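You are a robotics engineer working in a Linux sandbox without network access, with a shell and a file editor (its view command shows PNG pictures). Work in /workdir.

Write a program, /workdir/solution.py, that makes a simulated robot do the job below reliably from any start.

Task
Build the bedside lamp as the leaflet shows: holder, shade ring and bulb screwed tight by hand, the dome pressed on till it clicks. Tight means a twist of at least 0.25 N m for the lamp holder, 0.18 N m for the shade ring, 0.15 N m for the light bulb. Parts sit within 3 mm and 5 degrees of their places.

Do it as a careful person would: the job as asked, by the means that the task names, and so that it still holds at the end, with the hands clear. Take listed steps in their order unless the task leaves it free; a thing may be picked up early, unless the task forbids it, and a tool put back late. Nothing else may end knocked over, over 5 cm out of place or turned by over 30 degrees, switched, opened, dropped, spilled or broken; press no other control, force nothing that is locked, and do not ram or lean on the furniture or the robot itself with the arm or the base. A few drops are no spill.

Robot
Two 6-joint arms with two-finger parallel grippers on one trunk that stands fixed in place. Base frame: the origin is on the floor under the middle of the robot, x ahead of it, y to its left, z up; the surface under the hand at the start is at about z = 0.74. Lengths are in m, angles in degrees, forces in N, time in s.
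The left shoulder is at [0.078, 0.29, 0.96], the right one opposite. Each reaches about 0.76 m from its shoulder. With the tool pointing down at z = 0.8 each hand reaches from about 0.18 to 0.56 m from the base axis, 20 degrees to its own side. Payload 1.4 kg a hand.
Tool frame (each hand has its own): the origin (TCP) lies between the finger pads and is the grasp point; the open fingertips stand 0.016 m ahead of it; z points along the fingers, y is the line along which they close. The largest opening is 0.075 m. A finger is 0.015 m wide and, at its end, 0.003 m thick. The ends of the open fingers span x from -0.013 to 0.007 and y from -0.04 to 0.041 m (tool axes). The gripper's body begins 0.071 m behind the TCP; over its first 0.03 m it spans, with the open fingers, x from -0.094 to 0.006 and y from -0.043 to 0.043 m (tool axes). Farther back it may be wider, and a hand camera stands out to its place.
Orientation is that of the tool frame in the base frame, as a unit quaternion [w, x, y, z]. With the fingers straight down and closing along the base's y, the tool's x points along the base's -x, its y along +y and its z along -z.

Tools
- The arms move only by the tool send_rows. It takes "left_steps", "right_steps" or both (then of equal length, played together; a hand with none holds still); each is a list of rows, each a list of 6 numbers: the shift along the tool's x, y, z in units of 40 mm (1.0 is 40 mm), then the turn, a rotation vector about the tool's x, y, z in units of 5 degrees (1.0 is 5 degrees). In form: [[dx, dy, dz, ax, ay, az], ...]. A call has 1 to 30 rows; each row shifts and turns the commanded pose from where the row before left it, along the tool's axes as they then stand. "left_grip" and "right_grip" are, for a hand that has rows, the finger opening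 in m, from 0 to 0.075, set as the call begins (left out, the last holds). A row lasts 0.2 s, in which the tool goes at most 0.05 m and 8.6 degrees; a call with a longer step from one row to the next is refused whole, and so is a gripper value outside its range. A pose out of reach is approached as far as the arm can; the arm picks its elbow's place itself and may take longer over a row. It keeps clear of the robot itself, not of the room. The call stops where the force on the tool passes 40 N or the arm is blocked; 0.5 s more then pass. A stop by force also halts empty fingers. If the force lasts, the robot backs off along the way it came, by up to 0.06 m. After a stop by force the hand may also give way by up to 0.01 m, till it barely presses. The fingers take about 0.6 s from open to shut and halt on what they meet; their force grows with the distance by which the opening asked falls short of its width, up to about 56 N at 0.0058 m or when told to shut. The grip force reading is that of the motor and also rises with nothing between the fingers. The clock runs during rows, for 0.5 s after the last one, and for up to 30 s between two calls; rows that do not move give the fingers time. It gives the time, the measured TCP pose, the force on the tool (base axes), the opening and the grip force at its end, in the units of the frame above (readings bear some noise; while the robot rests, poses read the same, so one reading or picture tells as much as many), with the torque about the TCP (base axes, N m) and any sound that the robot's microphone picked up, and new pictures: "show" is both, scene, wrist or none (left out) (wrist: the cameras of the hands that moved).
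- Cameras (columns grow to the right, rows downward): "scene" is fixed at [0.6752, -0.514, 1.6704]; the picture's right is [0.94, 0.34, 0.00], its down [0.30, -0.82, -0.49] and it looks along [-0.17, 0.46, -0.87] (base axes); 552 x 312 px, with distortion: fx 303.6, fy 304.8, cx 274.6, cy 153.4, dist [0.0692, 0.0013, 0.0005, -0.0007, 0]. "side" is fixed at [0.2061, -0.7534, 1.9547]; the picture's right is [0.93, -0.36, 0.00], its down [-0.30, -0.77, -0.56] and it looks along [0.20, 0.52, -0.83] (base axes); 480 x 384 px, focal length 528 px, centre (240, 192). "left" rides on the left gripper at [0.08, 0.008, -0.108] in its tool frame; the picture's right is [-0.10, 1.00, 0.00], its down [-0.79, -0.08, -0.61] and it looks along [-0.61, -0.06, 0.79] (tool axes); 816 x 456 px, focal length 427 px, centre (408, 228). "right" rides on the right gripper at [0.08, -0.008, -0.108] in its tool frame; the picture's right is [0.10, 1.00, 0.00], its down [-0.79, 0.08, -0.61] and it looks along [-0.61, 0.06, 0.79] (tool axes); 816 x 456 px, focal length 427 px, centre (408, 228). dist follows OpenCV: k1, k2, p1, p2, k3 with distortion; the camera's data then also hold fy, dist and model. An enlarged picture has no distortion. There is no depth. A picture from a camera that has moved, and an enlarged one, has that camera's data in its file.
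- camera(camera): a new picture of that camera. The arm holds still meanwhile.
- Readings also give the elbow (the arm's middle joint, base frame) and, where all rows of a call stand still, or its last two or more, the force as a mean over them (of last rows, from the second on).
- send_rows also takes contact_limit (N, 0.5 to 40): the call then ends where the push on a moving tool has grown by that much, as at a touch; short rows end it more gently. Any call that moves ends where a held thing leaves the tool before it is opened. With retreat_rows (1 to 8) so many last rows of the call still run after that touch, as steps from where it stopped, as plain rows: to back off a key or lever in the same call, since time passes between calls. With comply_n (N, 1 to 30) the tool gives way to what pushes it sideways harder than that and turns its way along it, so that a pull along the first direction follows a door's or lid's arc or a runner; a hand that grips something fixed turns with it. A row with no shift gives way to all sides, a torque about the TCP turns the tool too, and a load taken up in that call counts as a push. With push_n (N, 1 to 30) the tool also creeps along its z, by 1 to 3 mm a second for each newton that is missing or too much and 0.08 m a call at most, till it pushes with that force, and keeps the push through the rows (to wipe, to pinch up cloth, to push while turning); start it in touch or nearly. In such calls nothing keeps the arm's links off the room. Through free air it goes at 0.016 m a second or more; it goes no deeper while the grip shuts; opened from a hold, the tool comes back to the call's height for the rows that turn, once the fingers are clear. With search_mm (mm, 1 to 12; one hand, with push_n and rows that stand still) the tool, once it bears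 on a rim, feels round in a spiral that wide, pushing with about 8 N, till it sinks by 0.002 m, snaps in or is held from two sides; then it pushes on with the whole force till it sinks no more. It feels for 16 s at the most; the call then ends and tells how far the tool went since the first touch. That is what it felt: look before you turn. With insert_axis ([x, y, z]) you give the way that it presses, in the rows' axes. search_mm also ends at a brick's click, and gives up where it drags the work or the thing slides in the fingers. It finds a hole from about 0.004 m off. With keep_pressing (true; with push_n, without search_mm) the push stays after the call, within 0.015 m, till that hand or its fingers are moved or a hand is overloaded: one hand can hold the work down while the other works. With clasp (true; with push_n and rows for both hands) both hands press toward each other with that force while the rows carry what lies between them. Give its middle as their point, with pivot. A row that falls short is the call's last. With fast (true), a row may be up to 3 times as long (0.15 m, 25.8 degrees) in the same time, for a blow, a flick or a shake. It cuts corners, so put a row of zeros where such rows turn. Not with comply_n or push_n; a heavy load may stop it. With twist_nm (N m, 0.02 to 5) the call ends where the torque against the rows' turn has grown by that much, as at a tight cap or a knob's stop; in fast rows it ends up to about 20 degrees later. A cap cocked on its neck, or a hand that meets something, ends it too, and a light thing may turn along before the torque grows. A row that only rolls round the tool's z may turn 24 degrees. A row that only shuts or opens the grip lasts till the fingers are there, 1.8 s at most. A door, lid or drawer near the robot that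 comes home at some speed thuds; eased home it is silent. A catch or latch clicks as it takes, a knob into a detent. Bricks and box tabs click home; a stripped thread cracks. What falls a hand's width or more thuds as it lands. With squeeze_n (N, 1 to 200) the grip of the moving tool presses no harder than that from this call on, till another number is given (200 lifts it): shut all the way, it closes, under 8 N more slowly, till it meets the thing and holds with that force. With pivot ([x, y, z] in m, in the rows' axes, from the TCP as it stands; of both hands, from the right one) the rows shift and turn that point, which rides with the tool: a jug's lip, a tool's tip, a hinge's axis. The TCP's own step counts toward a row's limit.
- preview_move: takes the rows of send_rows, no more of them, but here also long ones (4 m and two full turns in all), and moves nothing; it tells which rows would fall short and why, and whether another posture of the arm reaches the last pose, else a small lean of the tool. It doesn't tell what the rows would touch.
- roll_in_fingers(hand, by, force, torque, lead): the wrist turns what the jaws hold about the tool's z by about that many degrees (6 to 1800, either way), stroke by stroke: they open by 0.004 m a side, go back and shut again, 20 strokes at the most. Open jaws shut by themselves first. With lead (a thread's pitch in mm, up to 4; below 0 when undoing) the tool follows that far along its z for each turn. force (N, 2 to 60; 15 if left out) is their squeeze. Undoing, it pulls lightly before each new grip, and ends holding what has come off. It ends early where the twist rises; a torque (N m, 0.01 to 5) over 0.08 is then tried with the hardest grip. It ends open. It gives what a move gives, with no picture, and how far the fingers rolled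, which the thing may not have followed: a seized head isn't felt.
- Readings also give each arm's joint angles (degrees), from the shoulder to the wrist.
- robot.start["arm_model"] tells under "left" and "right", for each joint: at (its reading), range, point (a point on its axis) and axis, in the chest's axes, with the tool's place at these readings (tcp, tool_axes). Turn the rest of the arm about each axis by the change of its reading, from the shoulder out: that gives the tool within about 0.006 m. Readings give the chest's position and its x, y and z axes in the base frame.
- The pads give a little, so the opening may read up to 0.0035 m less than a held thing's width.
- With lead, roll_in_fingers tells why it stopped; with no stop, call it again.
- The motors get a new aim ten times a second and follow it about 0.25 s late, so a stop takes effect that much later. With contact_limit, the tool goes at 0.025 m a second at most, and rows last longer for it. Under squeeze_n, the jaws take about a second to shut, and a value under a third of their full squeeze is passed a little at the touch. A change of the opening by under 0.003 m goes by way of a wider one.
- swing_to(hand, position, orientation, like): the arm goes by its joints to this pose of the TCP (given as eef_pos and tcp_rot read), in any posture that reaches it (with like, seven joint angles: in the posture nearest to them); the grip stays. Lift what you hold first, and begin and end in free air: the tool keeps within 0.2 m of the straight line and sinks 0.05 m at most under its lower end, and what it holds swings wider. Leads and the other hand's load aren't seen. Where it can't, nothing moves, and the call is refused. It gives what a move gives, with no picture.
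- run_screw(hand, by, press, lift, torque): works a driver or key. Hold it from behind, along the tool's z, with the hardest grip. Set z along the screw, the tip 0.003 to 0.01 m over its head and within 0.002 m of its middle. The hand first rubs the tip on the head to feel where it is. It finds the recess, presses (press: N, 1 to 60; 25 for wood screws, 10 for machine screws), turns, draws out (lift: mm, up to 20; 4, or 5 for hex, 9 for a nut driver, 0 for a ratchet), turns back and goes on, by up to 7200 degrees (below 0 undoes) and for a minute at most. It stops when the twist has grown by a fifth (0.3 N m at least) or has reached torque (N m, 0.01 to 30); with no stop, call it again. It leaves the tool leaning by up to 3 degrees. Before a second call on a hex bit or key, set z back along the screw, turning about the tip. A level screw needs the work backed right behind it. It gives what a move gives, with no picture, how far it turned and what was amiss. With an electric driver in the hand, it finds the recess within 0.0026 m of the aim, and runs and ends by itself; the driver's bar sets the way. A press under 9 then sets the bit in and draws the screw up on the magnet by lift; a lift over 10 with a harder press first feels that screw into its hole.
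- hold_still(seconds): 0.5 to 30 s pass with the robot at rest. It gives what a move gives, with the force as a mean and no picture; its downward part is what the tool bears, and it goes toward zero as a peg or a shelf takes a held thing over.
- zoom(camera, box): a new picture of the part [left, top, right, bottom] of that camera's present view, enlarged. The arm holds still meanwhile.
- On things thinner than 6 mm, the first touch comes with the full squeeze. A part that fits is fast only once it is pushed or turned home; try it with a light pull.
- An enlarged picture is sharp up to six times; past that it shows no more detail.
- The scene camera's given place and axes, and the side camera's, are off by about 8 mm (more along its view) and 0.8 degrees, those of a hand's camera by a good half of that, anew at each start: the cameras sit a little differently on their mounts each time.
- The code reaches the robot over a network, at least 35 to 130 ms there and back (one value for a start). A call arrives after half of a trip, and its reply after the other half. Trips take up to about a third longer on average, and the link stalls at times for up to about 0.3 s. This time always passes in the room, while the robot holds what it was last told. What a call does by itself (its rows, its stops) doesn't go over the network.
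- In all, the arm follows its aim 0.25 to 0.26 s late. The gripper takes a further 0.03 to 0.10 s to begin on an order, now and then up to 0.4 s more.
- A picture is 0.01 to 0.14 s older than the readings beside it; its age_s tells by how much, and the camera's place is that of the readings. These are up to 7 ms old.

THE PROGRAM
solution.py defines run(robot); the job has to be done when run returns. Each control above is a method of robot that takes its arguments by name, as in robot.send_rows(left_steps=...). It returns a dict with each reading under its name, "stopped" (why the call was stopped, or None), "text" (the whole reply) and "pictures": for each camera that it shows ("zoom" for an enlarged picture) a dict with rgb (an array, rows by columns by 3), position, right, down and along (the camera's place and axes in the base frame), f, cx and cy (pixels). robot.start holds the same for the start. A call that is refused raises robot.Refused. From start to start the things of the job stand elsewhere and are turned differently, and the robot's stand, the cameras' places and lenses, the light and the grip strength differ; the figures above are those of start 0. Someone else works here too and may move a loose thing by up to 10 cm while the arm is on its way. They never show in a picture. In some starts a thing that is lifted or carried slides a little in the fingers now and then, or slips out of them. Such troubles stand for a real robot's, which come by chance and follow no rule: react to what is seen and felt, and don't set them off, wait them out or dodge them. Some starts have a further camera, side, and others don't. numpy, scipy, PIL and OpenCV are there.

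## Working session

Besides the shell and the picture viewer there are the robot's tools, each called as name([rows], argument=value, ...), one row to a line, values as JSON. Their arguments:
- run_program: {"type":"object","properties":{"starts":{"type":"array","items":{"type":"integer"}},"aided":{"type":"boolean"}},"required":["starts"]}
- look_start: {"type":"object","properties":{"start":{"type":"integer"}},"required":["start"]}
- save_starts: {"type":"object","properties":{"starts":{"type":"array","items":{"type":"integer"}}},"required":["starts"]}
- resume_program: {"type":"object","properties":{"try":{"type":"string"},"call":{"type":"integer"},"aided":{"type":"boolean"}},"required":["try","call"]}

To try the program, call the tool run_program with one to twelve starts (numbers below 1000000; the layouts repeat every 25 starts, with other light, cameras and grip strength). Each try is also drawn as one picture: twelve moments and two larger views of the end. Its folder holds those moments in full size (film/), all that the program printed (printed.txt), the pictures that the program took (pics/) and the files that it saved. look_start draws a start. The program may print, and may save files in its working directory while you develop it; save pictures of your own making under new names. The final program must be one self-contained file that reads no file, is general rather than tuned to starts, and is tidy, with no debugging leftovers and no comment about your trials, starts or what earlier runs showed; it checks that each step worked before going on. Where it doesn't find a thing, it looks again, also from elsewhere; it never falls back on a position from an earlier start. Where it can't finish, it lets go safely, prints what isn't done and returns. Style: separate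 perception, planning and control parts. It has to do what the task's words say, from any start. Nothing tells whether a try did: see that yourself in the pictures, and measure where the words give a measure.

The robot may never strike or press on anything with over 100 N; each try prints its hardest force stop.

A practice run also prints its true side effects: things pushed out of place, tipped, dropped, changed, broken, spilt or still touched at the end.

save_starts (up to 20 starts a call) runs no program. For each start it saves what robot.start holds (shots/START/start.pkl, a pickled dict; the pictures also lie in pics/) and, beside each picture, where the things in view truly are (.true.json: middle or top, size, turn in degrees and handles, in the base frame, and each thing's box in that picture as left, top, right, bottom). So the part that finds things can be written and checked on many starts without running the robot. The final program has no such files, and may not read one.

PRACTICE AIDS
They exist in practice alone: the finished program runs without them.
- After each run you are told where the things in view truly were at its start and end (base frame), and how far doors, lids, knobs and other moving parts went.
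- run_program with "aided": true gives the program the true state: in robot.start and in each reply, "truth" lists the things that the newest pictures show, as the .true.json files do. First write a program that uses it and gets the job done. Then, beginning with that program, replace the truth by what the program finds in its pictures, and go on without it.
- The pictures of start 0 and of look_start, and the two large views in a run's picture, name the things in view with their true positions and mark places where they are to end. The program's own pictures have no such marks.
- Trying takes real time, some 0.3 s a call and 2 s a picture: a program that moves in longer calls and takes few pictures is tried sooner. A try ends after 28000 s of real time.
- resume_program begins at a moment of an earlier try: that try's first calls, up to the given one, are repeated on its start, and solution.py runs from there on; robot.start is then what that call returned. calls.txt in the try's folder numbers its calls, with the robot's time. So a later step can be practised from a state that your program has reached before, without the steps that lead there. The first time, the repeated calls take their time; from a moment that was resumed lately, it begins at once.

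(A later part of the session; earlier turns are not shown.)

```bash
cd /workdir; cat src/a_head.py
```

```text
"""Builds the bedside lamp with two arms.

The file has four parts: geometry, perception, planning and control, followed by the job itself.
Lengths are in metres and angles in radians unless a name or a comment says otherwise.
"""
from functools import partial

import cv2
import numpy as np
from scipy.sparse import coo_matrix
from scipy.sparse.csgraph import dijkstra
from scipy.spatial import ConvexHull, cKDTree
from scipy.spatial.transform import Rotation

MM = 0.001
DEG = np.pi / 180
TABLE = 0.74
UP = np.array([0.0, 0.0, 1.0])
SIDES = ("left", "right")
STRETCHED = 21 * DEG


class Trouble(Exception):
    """A step did not work out."""


# ======================================================================================
# Geometry
# ======================================================================================

def turn(vector):
    """Rotation matrix (or matrices) of a rotation vector."""
    vector = np.asarray(vector, float)
    return Rotation.from_rotvec(vector.reshape(-1, 3)).as_matrix().reshape(vector.shape[:-1] + (3, 3))


def turn_vector(matrix):
    """Rotation vector(s) of a rotation matrix."""
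    return Rotation.from_matrix(matrix.reshape(-1, 3, 3)).as_rotvec().reshape(matrix.shape[:-2] + (3,))


def unit(vector):
    return vector / np.maximum(np.linalg.norm(vector, axis=-1, keepdims=True), 1e-12)


def length(vector):
    return np.linalg.norm(vector, axis=-1)


def apply(matrix, vector):
    return (matrix @ np.asarray(vector)[..., None])[..., 0]


def inverse(matrix):
    return np.swapaxes(matrix, -1, -2)


def turn_onto(source, target):
    """The shortest rotation that takes one direction onto another."""
    axis = np.cross(source, target)
    return turn(unit(axis) * np.arctan2(length(axis), source @ target))


def angle_between(first, second):
    return np.arccos(np.clip(unit(first) @ unit(second), -1, 1))


def wrap(angle):
    return (angle + np.pi) % (2 * np.pi) - np.pi


def heading(angle):
    return np.array([np.cos(angle), np.sin(angle), 0.0])


def bearing(vector):
    return np.arctan2(vector[..., 1], vector[..., 0])


def grid(xs, ys, zs):
    return np.stack(np.meshgrid(xs, ys, zs), -1).reshape(-1, 3)


def tool_axes(yaw, pitch=0.0):
    """Tool pointing down, then pitched away from its camera's side, then yawed."""
    return turn(np.multiply.outer(yaw, UP)) @ turn(np.multiply.outer(pitch, [0, -1, 0])) @ np.diag([-1.0, 1, -1])


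class Chain:
    """Kinematics of one arm. Every method takes one posture or an array of them."""

    JOINTS = [0, 1, 3, 4, 5, 6]

    def __init__(self, model, chest_position, chest_axes):
        chest = np.array(chest_axes, float)
        self.points = np.array(model["point"])[self.JOINTS] @ chest + chest_position
        self.axes = unit(np.array(model["axis"])[self.JOINTS] @ chest)
        self.rest = np.array(model["at"])[self.JOINTS] * DEG
        self.limits = np.array(model["range"])[self.JOINTS].T * DEG
        self.tcp = np.array(model["tcp"]) @ chest + chest_position
        self.tool = turn(turn_vector((np.array(model["tool_axes"]) @ chest).T))
        self.cross = np.cross(np.eye(3), self.axes[:, None])

    def frames(self, joints):
        """The tool's position and axes, and each joint's point and axis."""
        angle = (joints - self.rest)[..., None, None]
        own = np.eye(3) + np.sin(angle) * self.cross + (1 - np.cos(angle)) * (self.cross @ self.cross)
        shape = joints.shape[:-1]
        rotation, point = np.broadcast_to(np.eye(3), shape + (3, 3)), np.broadcast_to(self.points[0], shape + (3,))
        points, axes = [], []
        for k, link in enumerate(np.diff(np.vstack([self.points, self.tcp]), axis=0)):
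            points.append(point)
            axes.append(rotation @ self.axes[k])
            rotation = rotation @ own[..., k, :, :]
            point = point + rotation @ link
        return point, rotation @ self.tool, np.stack(points, -2), np.stack(axes, -2)

    def pose(self, joints):
        return self.frames(joints)[:2]

    def room(self, joints):
        """The least distance of a joint from its limits."""
        return np.minimum(joints - self.limits[0], self.limits[1] - joints).min(-1)

    def mismatch(self, joints, position, rotation):
        """The step from the tool's pose to the given one, and the arm's Jacobian."""
        tcp, tool, points, axes = self.frames(joints)
        step = np.concatenate([position - tcp, turn_vector(rotation @ inverse(tool))], -1)
        return step, inverse(np.concatenate([np.cross(axes, tcp[..., None, :] - points), axes], -1))

    def solve(self, position, rotation, seed=None):
        """Joint angles for a pose, elbow up, and whether they reach it."""
        if seed is None:
            seed = np.broadcast_to(np.array([0, 30, 80, 45, 90, 0]) * DEG, np.shape(position)[:-1] + (6,)).copy()
            way, handed = bearing(position - self.points[0]), np.sign(self.axes[0, 2])
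            seed[..., 0] = handed * way
            seed[..., 5] = handed * wrap(way - bearing(np.cross(rotation[..., 1], UP)))
        joints = np.broadcast_to(seed, np.shape(position)[:-1] + (6,))
        for _ in range(30):
            step, jacobian = self.mismatch(joints, position, rotation)
            if np.abs(step).max() < 2e-5:
                break
            change = np.linalg.solve(inverse(jacobian) @ jacobian + 1e-5 * np.eye(6), inverse(jacobian) @ step[..., None])[..., 0]
            change *= np.minimum(1, 0.4 / np.maximum(np.abs(change).max(-1, keepdims=True), 1e-12))
            joints = np.clip(joints + change, self.limits[0] - 8 * DEG, self.limits[1] + 8 * DEG)
        return joints, np.abs(step).max(-1) < 2e-4

    def measured(self, reply, side):
        """Joint angles of a reply, sharpened with its finer reading of the tool's position."""
        joints = np.array(reply[side + "_joint angles"])[self.JOINTS] * DEG
        w, x, y, z = reply[side + "_tcp_rot"]
        step, jacobian = self.mismatch(joints, np.array(reply[side + "_eef_pos"]), Rotation.from_quat([x, y, z, w]).as_matrix())
        weighted = jacobian.T / np.repeat([0.1 * MM, 0.05 * DEG], 3) ** 2
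        return joints + np.linalg.solve(weighted @ jacobian + np.eye(6) / (0.03 * DEG) ** 2, weighted @ step)


def arc(r, z, wide, high, first, last):
    angles = np.linspace(first, last, 14) * DEG
    return list(zip(r + wide * np.cos(angles), z + high * np.sin(angles)))


class Shape:
    """A solid of revolution, given by its section as (radius, height) corners in millimetres."""

    GRAIN = 0.25 * MM

    def __init__(self, corners, colour):
        section = np.array(corners, float) * MM
        self.colour = colour
        self.radius, self.height = section.max(0)
        sides = np.roll(section, -1, 0) - section
        normals = unit(sides[:, ::-1] * [1, -1])
        before = np.roll(normals, 1, 0)
        sharp = (normals * before).sum(1) < np.cos(25 * DEG)
        first = np.where(sharp[:, None], normals, unit(normals + before))
        last = np.where(np.roll(sharp, -1)[:, None], normals, np.roll(first, -1, 0))
        skin = []
        for k in np.flatnonzero(section[:, 0] + np.roll(section[:, 0], -1) > 0):
            t = np.linspace(0, 1, int(40 * length(sides[k]) / max(self.radius, self.height)) + 2)[:, None]
            skin.append(np.hstack([section[k] + t * sides[k], first[k] + t * (last[k] - first[k])]))
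        self.skin = np.vstack(skin)
        self.creases = section[sharp & (section[:, 0] > MM)]
        filled = np.zeros((int(self.height / self.GRAIN) + 9, int(self.radius / self.GRAIN) + 9), np.uint8)
        cv2.fillPoly(filled, [np.round((section / self.GRAIN + [0, 4]) * 16).astype(np.int32)], 1, shift=4)
        self.solid = cv2.erode(filled, np.ones((3, 3), np.uint8)) > 0
        self.cloud = self._spread(self.skin[:, :2], 6 * MM)
        self.section = section

    @staticmethod
    def _spread(section, spacing):
        """Points over the surface, about a spacing apart."""
        kept = [section[0]]
        for point in section:
            if length(point - kept[-1]) > 0.8 * spacing:
                kept.append(point)
        rings = []
        for r, z in kept:
            angles = np.linspace(0, 2 * np.pi, int(np.clip(2 * np.pi * r / spacing, 6, 28)), endpoint=False) + z * 300
            rings.append(np.stack([r * np.cos(angles), r * np.sin(angles), np.full_like(angles, z)], 1))
        return np.vstack(rings)

    def hides(self, points, eye):
        """Which points the solid hides from the eye (all in the solid's own frame)."""
        rays = unit(eye - points)
        middle = UP * self.height / 2 - points
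        nearest = (middle * rays).sum(1)
        half = np.sqrt(np.maximum(self.radius ** 2 + self.height ** 2 / 4 - (middle ** 2).sum(1) + nearest ** 2, 0))
        near = (half > 0) & (nearest + half > 0)
        start = np.maximum(nearest - half, 0.4 * MM)[near, None]
        steps = start + np.maximum((nearest + half)[near, None] - start, 0) * np.linspace(0, 1, 70) ** 1.5
        along = points[near, None] + steps[..., None] * rays[near, None]
        row = np.clip(along[..., 2] / self.GRAIN + 4.5, 0, self.solid.shape[0] - 1).astype(int)
        column = np.clip(np.hypot(along[..., 0], along[..., 1]) / self.GRAIN + 0.5, 0, self.solid.shape[1] - 1).astype(int)
        hidden = np.zeros(len(points), bool)
        hidden[near] = self.solid[row, column].any(1)
        return hidden

    def edges(self, eye, count=72):
        """Visible points of the contour and the creases, with their normals across the sight line."""
        facing = bearing(eye)
        angles = facing + (np.arange(count) + 0.5) * 2 * np.pi / count
        r, z, nr, nz = self.skin.T
        level, sweep = nr * r + nz * (z - eye[2]), nr * np.hypot(eye[0], eye[1])
        grazing = level[:, None] - sweep[:, None] * np.cos(angles - facing)
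        i, j = np.nonzero(grazing[:-1] * grazing[1:] < 0)
        share = (grazing[i, j] / (grazing[i, j] - grazing[i + 1, j]))[:, None]
        flank = np.abs(level) < np.abs(sweep)
        aside = np.arccos(level[flank] / sweep[flank])
        skin = np.vstack([self.skin[i] * (1 - share) + self.skin[i + 1] * share, self.skin[flank], self.skin[flank]])
        around = np.concatenate([angles[j], facing + aside, facing - aside])
        outward = np.stack([np.cos(around), np.sin(around), 0 * around], 1)
        points, normals = [outward * skin[:, :1] + UP * skin[:, 1:2]], [outward * skin[:, 2:3] + UP * skin[:, 3:]]
        outward = np.stack([np.cos(angles), np.sin(angles), 0 * angles], 1)
        for r, z in self.creases:
            points.append(outward * r + UP * z)
            normals.append(np.cross(np.cross(UP, outward), points[-1] - eye))
        points, normals = np.vstack(points), np.vstack(normals)
        seen = ~self.hides(points, eye)
        return points[seen], normals[seen]

    def distance(self, points):
        """Distance from the cylinder that encloses the solid."""
        return np.maximum(length(points[..., :2]) - self.radius, np.abs(points[..., 2] - self.height / 2) - self.height / 2)


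SHAPES = {
    "foot": Shape([(0, 0), (57.5, 0), (57.5, 15), (56, 16.5), (4.75, 16.5), (4.75, 140.5), (3.3, 142), (0, 142)], "grey"),
    "cover": Shape([(60, 0), (62.3, 0), (62.3, 16), (59.3, 19), (16, 20), (13, 23), (13, 34), (5.3, 34), (5.3, 17), (60, 17)], "dark"),
    "collar": Shape([(5.4, 0), (13, 0), (15, 2), (15, 9), (13, 11.1), (5.4, 11.1)], "brass"),
    "sleeve": Shape([(5.4, 0), (11.8, 0), (11.8, 39.7), (11.3, 40), (5.4, 40)], "wood"),
    "bead": Shape([(5.4, 0)] + arc(8, 12, 11.8, 12, -90, 90) + [(5.4, 24)], "green"),
    "spacer": Shape([(5.4, 0), (21, 0), (22, 1), (22, 9), (21, 10.1), (5.4, 10.1)], "dark"),
    "holder": Shape([(0, 0), (23, 0), (23, 15.1), (18.3, 15.1), (18.5, 41.2), (17, 43.6), (14.8, 43.6), (14.8, 17), (0, 17)], "dark"),
    "shade": Shape([(19.4, 0), (52, 0), (55.2, 3.1), (70, 40), (66.9, 40), (51.9, 3), (19.4, 3)], "cream"),
    "ring": Shape([(19.1, 0), (24.6, 0), (24.6, 16), (19.1, 16)], "pale"),
    "bulb": Shape([(0, 0), (6, 0), (12.8, 6.2), (12.9, 20.5), (13.5, 21.5), (14.2, 27), (15.5, 32.2), (17.8, 38)] +
                  arc(0, 53.7, 22.5, 22.5, -27, 90), "pale"),
    "dome": Shape([(0, 0), (62.3, 0), (66, 7)] + arc(0, 7, 70, 52.2, 0, 80) +
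                  [(11.8, 60.1), (7.8, 62.1), (7.8, 75), (6.8, 76), (0, 76)], "pale"),
    "stand": Shape([(0, 0), (26.9, 0), (26.9, 23.2), (13.6, 23.2), (13.6, 5), (0, 5)], "wood"),
}


class Thing:
    """A shape at a place: the middle of its underside, and its axis."""

    def __init__(self, name, position, axis=UP):
        self.name, self.shape = name, SHAPES[name]
        self.position, self.axis = np.array(position, float), np.array(axis, float)

    @property
    def axes(self):
        return turn_onto(UP, self.axis)

    @property
    def middle(self):
        return self.at(self.shape.height / 2)

    @property
    def cloud(self):
        return self.shape.cloud @ self.axes.T + self.position

    def at(self, height):
        return self.position + self.axis * height

    def moved(self, position, axis=None):
        return Thing(self.name, position, self.axis if axis is None else axis)

    def shifted(self, shift):
        return self.moved(self.position + shift)

    def carried(self, position, rotation):
        """This thing, given in a tool's frame, as it lies in the room."""
        return self.moved(position + rotation @ self.position, rotation @ self.axis)

    def within(self, position, rotation):
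        """This thing as it lies in a tool's frame."""
        return self.moved((self.position - position) @ rotation, self.axis @ rotation)

    def hides(self, points, eye):
        axes = self.axes
        return self.shape.hides((points - self.position) @ axes, (eye - self.position) @ axes)


# Parts that can lie on their side, with the tilt at which they do (degrees), and those that are the same either way up.
LYING = {"collar": 90, "sleeve": 90, "bead": 90, "spacer": 90, "holder": 99, "ring": 90, "bulb": 78.5}
REVERSIBLE = ("collar", "sleeve", "bead", "spacer", "ring")


def on_table(name, axis=UP):
    """A thing that rests on the table with that axis, its middle over the origin."""
    shape = SHAPES[name]
    lowest = (shape.section @ [-length(axis[:2]), axis[2]]).min()
    return Thing(name, UP * (TABLE - lowest) - axis * [1, 1, 0] * shape.height / 2, axis)


def lying_poses(name):
    yaws = np.arange(0, 180 if name in REVERSIBLE else 360, 15) * DEG if name in LYING else ()
    return [on_table(name, heading(yaw) * np.sin(LYING[name] * DEG) + UP * np.cos(LYING[name] * DEG)) for yaw in yaws]


class Block:
    """A convex piece of the gripper, in the tool's frame."""

    def __init__(self, corners):
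        self.corners = np.array(corners, float) * MM
        planes = ConvexHull(self.corners).equations
        self.planes = planes[np.unique(planes.round(5), axis=0, return_index=True)[1]]

    @staticmethod
    def box(xs, ys, zs):
        return Block([(x, y, z) for x in xs for y in ys for z in zs])

    def distance(self, points):
        return (points @ self.planes[:, :3].T + self.planes[:, 3]).max(-1)

    def hides(self, points, eye, grow):
        start = self.planes[:, :3] @ eye + self.planes[:, 3] - grow
        rate = (points - eye) @ self.planes[:, :3].T
        crossing = -start / np.where(np.abs(rate) < 1e-12, 1e-12, rate)
        return np.maximum(np.where(rate < 0, crossing, 0).max(1), 0) < np.minimum(np.where(rate >= 0, crossing, 1).min(1), 1)


# A finger's y is counted outward from its pad.
FINGER = [Block([(6, 0, 16), (-5.5, 0, 16), (6, 2.8, 16), (-5.5, 2.8, 16), (6, 0, -11), (6, 7.5, -11), (-28, 0, -11), (-28, 5, -11)]),
          Block([(6, 0, -11), (6, 7.5, -11), (-28, 0, -11), (-28, 5, -11),
                 (7, 0, -71), (7, 28, -71), (7, 26, -56), (-90, 0, -71), (-90, 10, -71)])]
PALM = Block.box((-94, 7), (-46, 46), (-105, -71))
RACKS = Block.box((-94, 9), (-70, 70), (-105, -58))
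WRIST = Block.box((-84, -4), (-40, 40), (-180, -105))
CAMERA = Block([(x, y, z) for x, z in ((0, -103), (98, -94), (112, -113), (78, -140), (0, -132)) for y in (-27, 27)])
FINGER_OUTLINE = np.array([(6.18, 25.88, -55.72), (5.92, 7.53, -11.09), (5.79, 2.69, 16.49), (5.71, 0, 15.49), (4.41, 0, 16.12),
                           (-5.16, 0, 16.02), (-17.02, 0, 3.01), (-25.95, 0, -10.23), (-41.46, 0, -33.17)]) * MM
OPEN = 75 * MM


def from_pad(points, opening):
    """Tool-frame points as the nearer finger has them."""
    return np.stack([points[..., 0], np.abs(points[..., 1]) - opening / 2, points[..., 2]], -1)


class Gripper:
    """A hand at a pose, as something that stands in a camera's way."""

    def __init__(self, pose, opening, grow, blocks=(RACKS, WRIST, CAMERA)):
        self.pose, self.opening, self.grow, self.blocks = pose, opening, grow, blocks

    def hides(self, points, eye):
        tcp, tool = self.pose
        points, eye, pad = (points - tcp) @ tool, (eye - tcp) @ tool, np.array([0, self.opening / 2, 0])
        return np.any([block.hides(points, eye, self.grow) for block in self.blocks] +
                      [block.hides(points * flip - pad, eye * flip - pad, self.grow)
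                       for block in FINGER for flip in ([1, 1, 1], [1, -1, 1])], 0)


def arm_balls(points):
    """Middles of balls, 45 mm in radius, that cover an arm from its base to its wrist, given its joints' points."""
    share = np.linspace(0, 1, 6)[:, None]
    links = [points[..., k, None, :] * (1 - share) + points[..., k + 1, None, :] * share for k in (1, 2, 3)]
    return np.concatenate([points[..., :1, :]] + links + [points[..., 5:, :]], -2)


class Limb:
    """An arm, as something that stands in a camera's way."""

    def __init__(self, frames):
        tcp, tool, points, _ = frames
        self.balls = np.vstack([arm_balls(points), tcp + np.array([(-0.04, 0, -0.12), (-0.04, 0, -0.07), (0, 0, -0.02)]) @ tool.T])

    def hides(self, points, eye):
        rays, balls = points - eye, self.balls - eye
        along = np.clip(unit(rays) @ balls.T, 0, length(rays)[:, None])
        return (length(balls) ** 2 - along ** 2 < 0.045 ** 2).any(1)
```

```bash
cd /workdir; cat src/c_plan.py
```

```text
# ======================================================================================
# Planning
# ======================================================================================

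class Grasp:
    """The tool's pose in a thing's own frame; any turn of it about the thing's axis does as well."""

    def __init__(self, position, rotation, width, cost=0.0):
        self.position, self.rotation, self.width, self.cost = position, rotation, width, cost

    @staticmethod
    def of(held, width):
        """The grasp that a thing is in, from where it lies in the tool's frame."""
        forward = unit(np.cross([0, 1, 0], held.axis))
        rotation = np.array([forward, np.cross(held.axis, forward), held.axis])
        return Grasp(-rotation @ held.position, rotation, width)

    @property
    def opening(self):
        return min(self.width + 22 * MM, OPEN)

    def held(self, thing):
        return thing.moved(np.zeros(3), UP).within(self.position, self.rotation)

    def poses(self, thing, spins):
        spin = thing.axes @ turn(np.multiply.outer(spins, UP))
        return thing.position + spin @ self.position, spin @ self.rotation


def retreat(rotation):
    """The direction in which a hand with these axes leaves a grasp."""
    return unit(UP - 0.7 * rotation[:, 2])


def tipped(rig, position, rotation, angle):
    """A tool's axes, tipped away from the arm's base; that unbends the wrist."""
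    return turn(np.cross(UP, unit((rig.base - position) * [1, 1, 0])) * angle) @ rotation


def standoff(rig, position, rotation, distance=0.05):
    """The pose from which a hand comes into a grasp, and to which it leaves."""
    poses = [(position + retreat(rotation) * distance, tipped(rig, position, rotation, tip * DEG)) for tip in (0, 4, 8, 12, -4, 16, -8, 20)]
    return max(poses, key=lambda pose: min(rig.plan(*pose)[1], 3 * DEG))


# Where the fingers pinch each part: the height on it and its width there, and the spot of the pads (tool x and z), in mm.
PINCHES = {"foot": (69, 9.6, -4, 2), "cover": (29, 26, -1, 9), "collar": (8, 30, 0, 11), "sleeve": (28, 23.6, -2, 6),
           "bead": (12.5, 40, -1, 8), "spacer": (8, 44, 0, 11), "holder": (35, 37, -3, 5), "ring": (10, 50, -1, 9),
           "bulb": (53.7, 45, -3, 3), "dome": (71.5, 14.7, 0, 10)}
# A hand that leans far, to reach far, pinches so much nearer and higher (mm); that keeps its camera off the table.
FAR_SHIFTS = {"foot": (0, 13), "collar": (1.5, 4), "sleeve": (2, 4), "bead": (3, 7), "spacer": (2, 4)}
BULB_CAP = (13.5, 27, 0, 11)


def grasps_for(name, pitches):
    """Grasps of a part, leaning by each of the pitches (degrees, the best first)."""
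    grasps = []
    for rank, pitch in enumerate(pitches):
        if name == "shade":
            for sign in (1, -1):
                rotation = turn([-sign * 22 * DEG, 0, 0]) @ tool_axes(0.0, pitch * DEG)
                grasps.append(Grasp(np.array([0, sign * 65.2, 30.5]) * MM - rotation @ [0, 0, 6 * MM], rotation, 2.5 * MM, 0.6 * rank))
        else:
            nearer, higher = np.array(FAR_SHIFTS.get(name, (0, 0))) * MM * np.clip((pitch - 46) / 6, 0, 1) * (pitch < 70)
            rotation = tool_axes(0.0, pitch * DEG)
            for height, width, x, z in np.array([PINCHES[name]] + [BULB_CAP] * (name == "bulb" and abs(pitch) > 70)) * MM:
                grasps.append(Grasp([-nearer, 0, height + higher] - rotation @ [x, 0, z], rotation, width, 0.6 * rank))
    return grasps


ROBOT_STAND = np.vstack([grid([0.18], np.arange(-0.435, 0.44, 0.015), [0.8, 0.82, 0.84, 0.865]),
                         grid([0.04, 0.08, 0.12, 0.15], np.arange(-0.44, 0.45, 0.02), [0.865]),
                         grid([-0.01], [-0.03, 0.03], np.arange(0.88, 1.4, 0.03))])


PARKED = np.array([-50, -5, 110, 50, 90, 0]) * DEG


def out_of_sight(rig, eye):
    """Postures beside the table, those first that hide least of it from an eye."""
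    postures = [np.array([swing, *folded, 90, 0]) * DEG for swing in (-50, -75, -100) for folded in ((-5, 110, 50), (25, 75, 45))]
    places = grid(np.arange(0.26, 0.74, 0.03), np.arange(-0.6, 0.61, 0.03), [TABLE])
    return sorted(postures, key=lambda joints: Limb(rig.frames(joints)).hides(places, eye).sum() + 8 * length(joints - PARKED))


def survey_postures(rig, middle):
    """Joint readings from which the hand camera looks over the table in different ways."""
    outward = 1 if rig.side == "left" else -1
    for aside, reach, height, swing, tip in ((0.2, 0.22, 0.97, 0, 0), (0.05, 0.28, 0.95, -25, -10), (0, 0.3, 0.96, 35, -20),
                                             (-0.1, 0.3, 0.97, 0, 15), (0, 0.33, 0.94, 10, -30), (0.1, 0.25, 0.97, -10, -5)):
        target = middle + [0, outward * aside, 0]
        way = bearing(target - rig.base)
        position = (rig.base + heading(way) * reach) * [1, 1, 0] + UP * height
        pitch = np.arctan2(length((target - position)[:2]) + 0.08, height + 0.1 - TABLE) + (tip - 28) * DEG
        joints, room = rig.plan(position, tool_axes(way + outward * swing * DEG, max(pitch, 0)))
        if room > 0:
            yield joints


class Ground:
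    """The stretch of table between the places where things have stood.

    Beyond it the table may end, or something else may stand: on the far side a wall that leans outward is assumed.
    """

    RING = np.array([heading(angle) for angle in np.arange(0, 360, 30) * DEG])

    def __init__(self):
        self.corners = self.wall = np.zeros((0, 3))

    @staticmethod
    def hull(points):
        return points[ConvexHull(points[:, :2]).vertices] * [1, 1, 0]

    @property
    def middle(self):
        return (self.corners.min(0) + self.corners.max(0)) / 2 + UP * TABLE

    def extend(self, things, bases):
        self.corners = self.hull(np.vstack([self.corners] + [thing.middle + self.RING * thing.shape.radius for thing in things]))
        rim, wall = self.hull(np.vstack([self.corners] + [base + self.RING * 0.3 for base in bases])), []
        for a, b in zip(rim, np.roll(rim, -1, 0)):
            outward = unit(np.cross(b - a, UP))
            for height in np.arange(0.02, 0.29, 0.025) if outward[0] > 0.2 else ():
                wall.append(np.linspace(a, b, int(length(b - a) / 0.025) + 2) + outward * (0.03 + 0.7 * height) + UP * (TABLE + height))
        self.wall = np.vstack(wall)

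    def depth(self, places):
        """How far inside each place lies."""
        borders = ConvexHull(self.corners[:, :2]).equations
        return -(places[:, :2] @ borders[:, :2].T + borders[:, 2]).max(1)


class Space:
    """The room that one arm has among the things, the robot's stand and the other arm."""

    def __init__(self, rig, things, fixed, other_frames):
        self.rig = rig
        tcp, tool, points, _ = other_frames
        body = grid(np.linspace(-0.095, 0.1, 7), [-0.065, 0, 0.065], [-0.17, -0.13, -0.1, -0.07])
        fingers = grid([-0.02, 0.008], [-0.045, 0, 0.045], [-0.03, 0.016])
        other_hand = np.vstack([body[(body[:, 0] < 0.01) | (body[:, 1] == 0)], fingers])
        self.points = np.vstack([thing.cloud for thing in things] + [ROBOT_STAND, fixed, other_hand @ tool.T + tcp])
        self.high_points = cKDTree(self.points[self.points[:, 2] > TABLE + 0.045])
        self.other_balls = arm_balls(points)

    def clearance(self, joints, opening, held=None, table=True):
        """The least gap round the arm, its hand and what it holds, for each row of joint readings; 40 mm at the most.

        The wrist also has to keep off the base's axis, where the robot cannot follow a pose.
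        """
        gaps = []
        fingers = np.vstack([(block.corners + [0, opening / 2, 0]) * [1, sign, 1] for block in FINGER for sign in (1, -1)])
        corners = np.vstack([fingers, PALM.corners, CAMERA.corners] + ([] if held is None else [held.cloud]))
        for tcp, tool, points, _ in zip(*self.rig.frames(np.atleast_2d(joints))):
            balls = arm_balls(points)
            own, base = self.points - tcp, (np.vstack([balls[0] - UP * 0.04, balls[:3]]) - tcp) @ tool
            own = own[length(own) < 0.22] @ tool
            gap = [0.04, length(balls[:, None] - self.other_balls).min() - 0.125, self.high_points.query(balls[7:])[0].min() - 0.047,
                   length((points[5] - points[0])[:2]) - 0.07]
            near = [block.distance(own) for block in (PALM, WRIST, CAMERA)] + [block.distance(from_pad(own, opening)) for block in FINGER]
            near += [block.distance((self.other_balls - tcp) @ tool) - 0.08 for block in (PALM, WRIST, CAMERA)]
            near += [block.distance(base) - 0.055 for block in (PALM, WRIST, CAMERA)]
            near += [block.distance(from_pad(base, opening)) - 0.055 for block in FINGER]
            if held is not None:
                near += [held.shape.distance((points - held.position) @ held.axes) - radius for points, radius in ((own, 0), (base, 0.055))]
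            near.append(tcp[2] + (corners if table else CAMERA.corners) @ tool[2] - TABLE)
            gaps.append(min(min(gap), np.concatenate(near).min()))
        return np.array(gaps)

    def leg_is_free(self, a, b, opening, held, ends, margin):
        """Whether a straight joint-space leg keeps a margin; next to the route's ends less is asked."""
        tcp, tool = self.rig.frames(np.linspace(a, b, 5))[:2]
        sweep = length(np.diff(tcp, axis=0)).sum() + 0.1 * length(turn_vector(tool[0].T @ tool[-1]))
        joints = np.linspace(a, b, int(sweep / (0.8 * margin)) + 2)
        tcp = self.rig.frames(joints)[0]
        needed = np.min([np.full(len(tcp), margin)] + [gap - 2 * MM + 8 * margin * length(tcp - end) for end, gap in ends], 0)
        order = np.argsort(np.arange(len(joints)) % 4, kind="stable")
        return all(self.clearance(joints[k], opening, held)[0] >= needed[k] for k in order)

    def waypoints(self, start, goal):
        """Postures above and behind the way, and folded ones."""
        nodes = [np.array([angle, *folded]) for angle in np.linspace(start[0], goal[0], 3)
                 for folded in np.array([[-5, 110, 50, 90, 0], [0, 85, 50, 90, 0]]) * DEG]
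        for joints in (start, goal, (start + goal) / 2):
            tcp, tool = self.rig.frames(joints)[:2]
            back = unit((self.rig.base - tcp) * [1, 1, 0])
            for up, inward, tip in ((0.05, 0, 0), (0.1, 0, 0), (0.05, 0.08, 0), (0.12, 0.1, 0),
                                    (0.1, 0.03, 20), (0.17, 0.05, 25), (0.25, 0.1, 40)):
                via, room = self.rig.plan(tcp + UP * up + back * inward, tipped(self.rig, tcp, tool, tip * DEG), joints)
                if room > 2 * DEG:
                    nodes.append(via)
        return nodes

    def route(self, start, goal, opening, held=None):
        """Joint readings to pass through on a free way from start to goal."""
        ends = [(self.rig.frames(q)[0], min(self.clearance(q, opening, held)[0], 0.018)) for q in (start, goal)]
        for margin in (0.018, 0.012, 0.007):
            free = partial(self.leg_is_free, opening=opening, held=held, ends=ends, margin=margin)
            way = cheapest_way([start, goal] + self.waypoints(start, goal), free) or explored_way(start, goal, free, self.rig.chain.limits)
            if way:
                return np.array(way)
        raise Trouble("the %s arm has no free way" % self.rig.side)

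    def choose(self, grasp, stops, spins=None):
        """The best turn of a grasp about the thing's axis, for the thing at each of the stops in turn.

        Gives (merit, spin, joint readings at the stops), or None.
        """
        if spins is None:
            spins = bearing(stops[0].position - self.rig.base) + np.arange(0, 360, 12) * DEG
        tips = FINGER[0].corners[[0, 1, 6]] + [0, grasp.opening / 2, 0]
        for stop in stops:
            positions, rotations = grasp.poses(stop, spins)
            spins = spins[positions[:, 2] + (rotations[:, 2] @ np.vstack([tips, tips * [1, -1, 1]]).T).min(1) > TABLE - 2.5 * MM]
        if not len(spins):
            return None
        solved = [self.rig.plan(*grasp.poses(stop, spins)) for stop in stops]
        joints, room = np.stack([s[0] for s in solved], 1), np.min([s[1] for s in solved], 0)
        merit = np.minimum(room / (12 * DEG), 1) * 3 - length(joints[:, 0, 4:] - [90 * DEG, 0]) - grasp.cost
        best = None
        for k in sorted(np.flatnonzero(room > 2 * DEG), key=lambda k: -merit[k]):
            if best and merit[k] + 4 < best[0]:
                break
            gap = self.clearance(joints[k], grasp.opening, table=False).min()
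            score = merit[k] + 4 * min(gap / 0.015, 1)
            if gap > 3 * MM and (best is None or score > best[0]):
                best = score, spins[k], joints[k]
        return best

    def sweep(self, grasp, stops):
        """The longest clockwise turn of a grasp about a thing's axis that is free at all stops, as spins 6 degrees apart."""
        spins = -np.arange(0, 360, 6) * DEG
        free = np.ones(len(spins), bool)
        for stop in stops:
            joints, room = self.rig.plan(*grasp.poses(stop, spins))
            free &= room > 5.5 * DEG
            free[free] = self.clearance(joints[free], grasp.opening) > 6 * MM
        first = np.argmin(free)
        run = max(np.split(np.arange(len(free)), np.flatnonzero(~np.roll(free, -first))), key=len)
        return spins[first] - run[1:] * 6 * DEG

    def lookout(self, target, elevation, doubt, blinds, joints_now):
        """Joint readings from which the hand camera sees a point well, looking across the direction of doubt; or None."""
        around, distance, rise = grid(np.arange(-72, 73, 12) * DEG, [0.24, 0.28, 0.33, 0.39, 0.45], np.array([0, 8, 18]) * DEG).T
        around = around + bearing(self.rig.base - target)
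        rays = apply(turn(np.multiply.outer(around, UP)) @ turn(np.multiply.outer(elevation + rise, [0, -1, 0])), [1, 0, 0])
        eyes = target + distance[:, None] * rays
        rotations = tool_axes(around + np.pi, 58 * DEG - elevation - rise)
        joints, room = self.rig.plan(eyes - rotations @ self.rig.eye, rotations)
        merit = 3 * np.sin(around - bearing(doubt)) ** 2 - 5 * distance - 2 * rise - 0.3 * length(joints - joints_now)
        for k in sorted(np.flatnonzero(room > 3 * DEG), key=lambda k: -merit[k]):
            if not any(blind.hides(target[None], eyes[k])[0] for blind in blinds) and self.clearance(joints[k], OPEN)[0] > 0.03:
                return joints[k]
        return None


def deepest(held, radius):
    """How far a rod may rise through a held part, from its underside, before it nears the hand's body."""
    heights = np.arange(0, 0.15, MM)
    rod = held.at(heights[:, None])
    return heights[np.cumprod(np.min([block.distance(rod) for block in (PALM, WRIST, CAMERA)], 0) > radius + 6 * MM) > 0][-1]


def cheapest_way(nodes, free):
    """The postures on the cheapest way of free legs from the first node to the second, or None."""
    cost = length((np.array(nodes)[:, None] - nodes) * [1, 1, 1, 0.6, 0.4, 0.3]) + 0.1
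    checked = set()
    while True:
        total, before = dijkstra(cost, indices=0, return_predecessors=True)
        if np.isinf(total[1]):
            return None
        way = [1]
        while way[0]:
            way.insert(0, before[way[0]])
        for a, b in zip(way, way[1:]):
            if (a, b) not in checked and not free(nodes[a], nodes[b]):
                cost[a, b] = np.inf
                break
            checked.add((a, b))
        else:
            return [nodes[k] for k in way[1:]]


def explored_way(start, goal, free, limits):
    """Grows trees of free legs from both ends, at random, till they meet. Gives the postures on the way, or None."""
    dice, trees = np.random.default_rng(0), [[[start]], [[goal]]]
    for attempt in range(240):
        own, other = trees[attempt % 2], trees[1 - attempt % 2]
        branch = own[dice.integers(len(own))]
        node = branch[-1] + dice.normal([0, -4, 0, 2, 0, 0], [10, 10, 12, 12, 8, 12]) * dice.uniform(0.4, 1.5) * DEG
        node = np.clip(node, limits[0] + 4 * DEG + np.eye(6)[2] * STRETCHED, limits[1] - 4 * DEG)
        if free(branch[-1], node):
            own.append(branch + [node])
            nearest = min(other, key=lambda branch: length(branch[-1] - node))
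            if free(node, nearest[-1]):
                return cheapest_way([start, goal] + own[-1][1:] + nearest[1:], free)
    return None


def gaps_at(places, radius, things):
    """The gap round a disc on the table at each place."""
    gaps = [length((places - thing.middle)[:, :2]) - length((thing.cloud - thing.middle)[:, :2]).max() for thing in things]
    return np.min(gaps, 0) - radius


def free_places(thing, things, ground, base):
    """Places where an arm may set a thing down, those first that are roomy, handy and near to it."""
    places = grid(np.arange(0.27, 0.72, 0.025), np.arange(-0.55, 0.56, 0.025), [0.0])
    radius = max(thing.shape.radius, thing.shape.height / 2)
    gaps, reach, way = gaps_at(places, radius, things), length((places - base)[:, :2]), length((places - thing.middle)[:, :2])
    free = (gaps > 0.015) & (ground.depth(places) > min(radius + 0.015, 0.06)) & (reach < 0.63)
    return places[free][np.argsort((np.abs(reach - 0.37) + 6 * np.maximum(0.045 - gaps, 0) + 0.5 * way)[free])]


def awkwardness(places, bases):
    """How far each place is from being within both arms' reach, and handy for one of them."""
    distances = np.sort(length((places[:, None] - bases)[..., :2]))
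    return (np.maximum(distances - [0.45, 0.52], 0) + np.maximum(0.35 - distances, 0)).sum(1)


def dragging_way(foot, things, ground, bases):
    """Places through which the foot can be dragged, between the things, to a handier site; none if that gains little."""
    steps = np.arange(-45, 46) * 0.01
    places = foot.position + grid(steps, steps, [0.0])
    start, gaps = len(places) // 2, gaps_at(places, SHAPES["cover"].radius, things)
    free = (gaps > min(0.012, gaps[start] - 2 * MM)) & (ground.depth(places) > 0.05)
    free &= (places[:, 0] > 0.3) & (places[:, 0] < foot.position[0] + 0.06)
    free = np.union1d(np.flatnonzero(free), start)
    places, gaps, start = places[free], gaps[free], np.searchsorted(free, start)
    a, b = cKDTree(places).query_pairs(0.023, output_type="ndarray").T
    toll = 1 + (np.maximum(0.04 - gaps, 0) / 0.012) ** 2
    graph = coo_matrix((length(places[a] - places[b]) * (toll[a] + toll[b]) / 2, (a, b)), (len(places),) * 2)
    effort, before = dijkstra(graph, directed=False, indices=start, return_predecessors=True)
    cost = awkwardness(places, bases) + np.maximum(0.025 - gaps, 0) + 0.04 * effort
    way = [cost.argmin()]
    if cost[way[0]] > cost[start] - 0.02:
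        return places[:0]
    while way[0] != start:
        way.insert(0, before[way[0]])
    return places[way]
```

```bash
cd /workdir; awk '$2>560 && $2<860' runs/050_start318/calls.txt | awk '{printf "%s:%s:%s ", $1,$2,substr($4,1,1)}' | fold -w 220; echo; ls runs/050_start318/pics | grep png | tr '\n' ' ' | fold -w 220 | head -30; ls runs/050_start318/film
```

```text
263:560.6:s 264:567.4:s 265:567.5:c 266:571.9:s 267:572.0:c 268:576.4:s 269:576.5:c 270:580.4:s 271:580.5:c 272:583.7:s 273:583.8:c 274:589.4:s 275:595.4:s 276:595.5:c 277:599.9:s 278:600.0:c 279:604.5:s 280:604.6:c 281:
608.4:s 282:608.5:c 283:611.8:s 284:611.9:c 285:616.7:s 286:628.2:s 287:628.3:z 288:635.4:s 289:637.4:s 290:637.5:z 291:643.3:s 292:650.1:s 293:651.9:s 294:652.0:z 295:652.2:z 296:652.3:z 297:652.4:z 298:652.5:z 299:652.
7:z 300:652.8:z 301:652.9:z 302:653.0:z 303:667.4:s 304:667.5:c 305:671.0:s 306:671.1:c 307:673.1:s 308:674.4:s 309:675.6:s 310:676.6:s 311:677.7:s 312:678.9:s 313:680.1:s 314:682.6:s 315:683.6:s 316:686.2:s 317:688.2:s 
318:688.4:c 319:694.0:s 320:694.1:c 321:701.0:s 322:701.2:z 323:703.0:s 324:704.1:s 325:704.2:c 326:704.5:z 327:707.2:s 328:708.4:s 329:708.5:c 330:708.9:z 331:711.1:s 332:712.3:s 333:713.3:s 334:716.6:s 335:716.7:c 336:
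729.7:s 337:733.4:s 338:733.6:c 339:736.7:s 340:736.8:c 341:738.9:s 342:740.1:s 343:741.4:s 344:743.8:s 345:744.9:s 346:747.5:s 347:747.6:c 348:753.3:s 349:753.4:c 350:761.9:s 351:763.1:s 352:763.2:z 353:765.2:s 354:766.
4:s 355:766.5:c 356:767.1:z 357:769.6:s 358:771.3:s 359:772.9:s 360:774.5:s 361:774.7:c 362:775.0:z 363:778.0:s 364:778.1:c 365:778.4:z 366:779.9:s 367:780.0:c 368:780.5:z 369:782.1:s 370:783.3:s 371:784.3:s 372:785.5:s 
373:786.5:s 374:787.6:s 375:787.7:c 376:788.0:z 377:789.2:s 378:790.2:s 379:791.5:s 380:792.5:s 381:793.8:s 382:795.0:s 383:795.1:c 384:795.4:z 385:797.0:s 386:798.2:s 387:799.2:s 388:800.5:s 389:801.9:s 390:802.9:s 391:
803.0:c 392:803.4:z 393:805.9:s 394:807.1:s 395:808.3:s 396:809.6:s 397:810.8:s 398:812.0:s 399:812.2:c 400:812.5:z 401:814.2:s 402:821.2:s 403:822.2:s 404:823.7:s 405:824.9:s 406:826.4:s 407:827.8:s 408:829.0:s 409:830.
3:s 410:831.5:s 411:832.7:s 412:834.7:s 413:838.0:s 414:846.9:s 415:849.0:s 416:855.4:s 417:855.5:c 418:858.7:s 419:858.8:c 
000_left.png 000_right.png 000_scene.png 000_side.png 004_zoom.png 005_zoom.png 006_zoom.png 007_zoom.png 008_zoom.png 009_zoom.png 010_zoom.png 012_zoom.png 013_zoom.png 016_left.png 018_left.png 021_left.png 023_left.p
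ng 026_left.png 031_right.png 033_right.png 036_right.png 038_right.png 041_right.png 046_left.png 048_left.png 066_left.png 070_right.png 072_right.png 086_right.png 090_right.png 094_zoom.png 097_zoom.png 1016_left.png
 101_right.png 102_zoom.png 1038_left.png 104_zoom.png 1057_left.png 1083_left.png 1103_left.png 1105_right.png 1107_right.png 1114_right.png 1120_right.png 1123_zoom.png 1126_zoom.png 112_right.png 1130_right.png 1131_z
oom.png 1133_zoom.png 1137_right.png 1138_zoom.png 113_zoom.png 1150_right.png 1153_zoom.png 116_right.png 117_zoom.png 119_zoom.png 128_right.png 133_left.png 135_left.png 142_left.png 144_left.png 147_zoom.png 150_left
.png 151_zoom.png 153_left.png 154_zoom.png 162_left.png 164_left.png 166_left.png 179_left.png 182_left.png 184_zoom.png 192_left.png 193_zoom.png 195_left.png 196_zoom.png 198_left.png 199_zoom.png 207_left.png 209_lef
t.png 212_left.png 219_left.png 221_left.png 223_zoom.png 228_left.png 229_zoom.png 232_left.png 233_zoom.png 239_left.png 243_right.png 245_right.png 257_right.png 260_right.png 262_zoom.png 264_right.png 265_zoom.png 2
68_right.png 269_zoom.png 274_right.png 279_left.png 281_left.png 288_left.png 300_left.png 302_left.png 304_left.png 307_left.png 309_left.png 312_right.png 314_right.png 316_right.png 318_right.png 321_right.png 324_zo
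om.png 327_zoom.png 332_zoom.png 333_zoom.png 334_zoom.png 335_zoom.png 336_zoom.png 337_zoom.png 338_zoom.png 339_zoom.png 340_zoom.png 342_left.png 344_left.png 357_left.png 359_left.png 361_zoom.png 364_left.png 365_z
oom.png 368_left.png 369_zoom.png 374_left.png 378_right.png 380_right.png 387_right.png 389_right.png 392_zoom.png 395_right.png 396_zoom.png 402_right.png 403_zoom.png 405_right.png 406_zoom.png 408_right.png 409_zoom.
png 416_right.png 417_zoom.png 424_right.png 425_zoom.png 432_right.png 433_zoom.png 441_right.png 442_zoom.png 460_left.png 462_left.png 488_left.png 516_left.png 540_left.png 569_left.png 599_left.png 629_left.png 656_
left.png 673_left.png 675_right.png 677_right.png 685_right.png 689_right.png 691_zoom.png 694_right.png 695_zoom.png 698_right.png 699_zoom.png 704_right.png 706_right.png 708_right.png 720_right.png 722_right.png 724_z
oom.png 728_right.png 729_zoom.png 731_right.png 732_zoom.png 735_right.png 736_zoom.png 752_left.png 754_left.png 775_left.png 802_left.png 828_left.png 864_left.png 897_left.png 911_left.png 915_right.png 917_right.png
 923_right.png 925_right.png 927_zoom.png 930_right.png 931_zoom.png 934_right.png 935_zoom.png 952_left.png 954_left.png 973_left.png 996_left.png 00_0s.png
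01_69s.png
02_143s.png
03_228s.png
04_330s.png
05_460s.png
06_650s.png
07_901s.png
08_1168s.png
09_1439s.png
10_1681s.png
11_1958s.png
```

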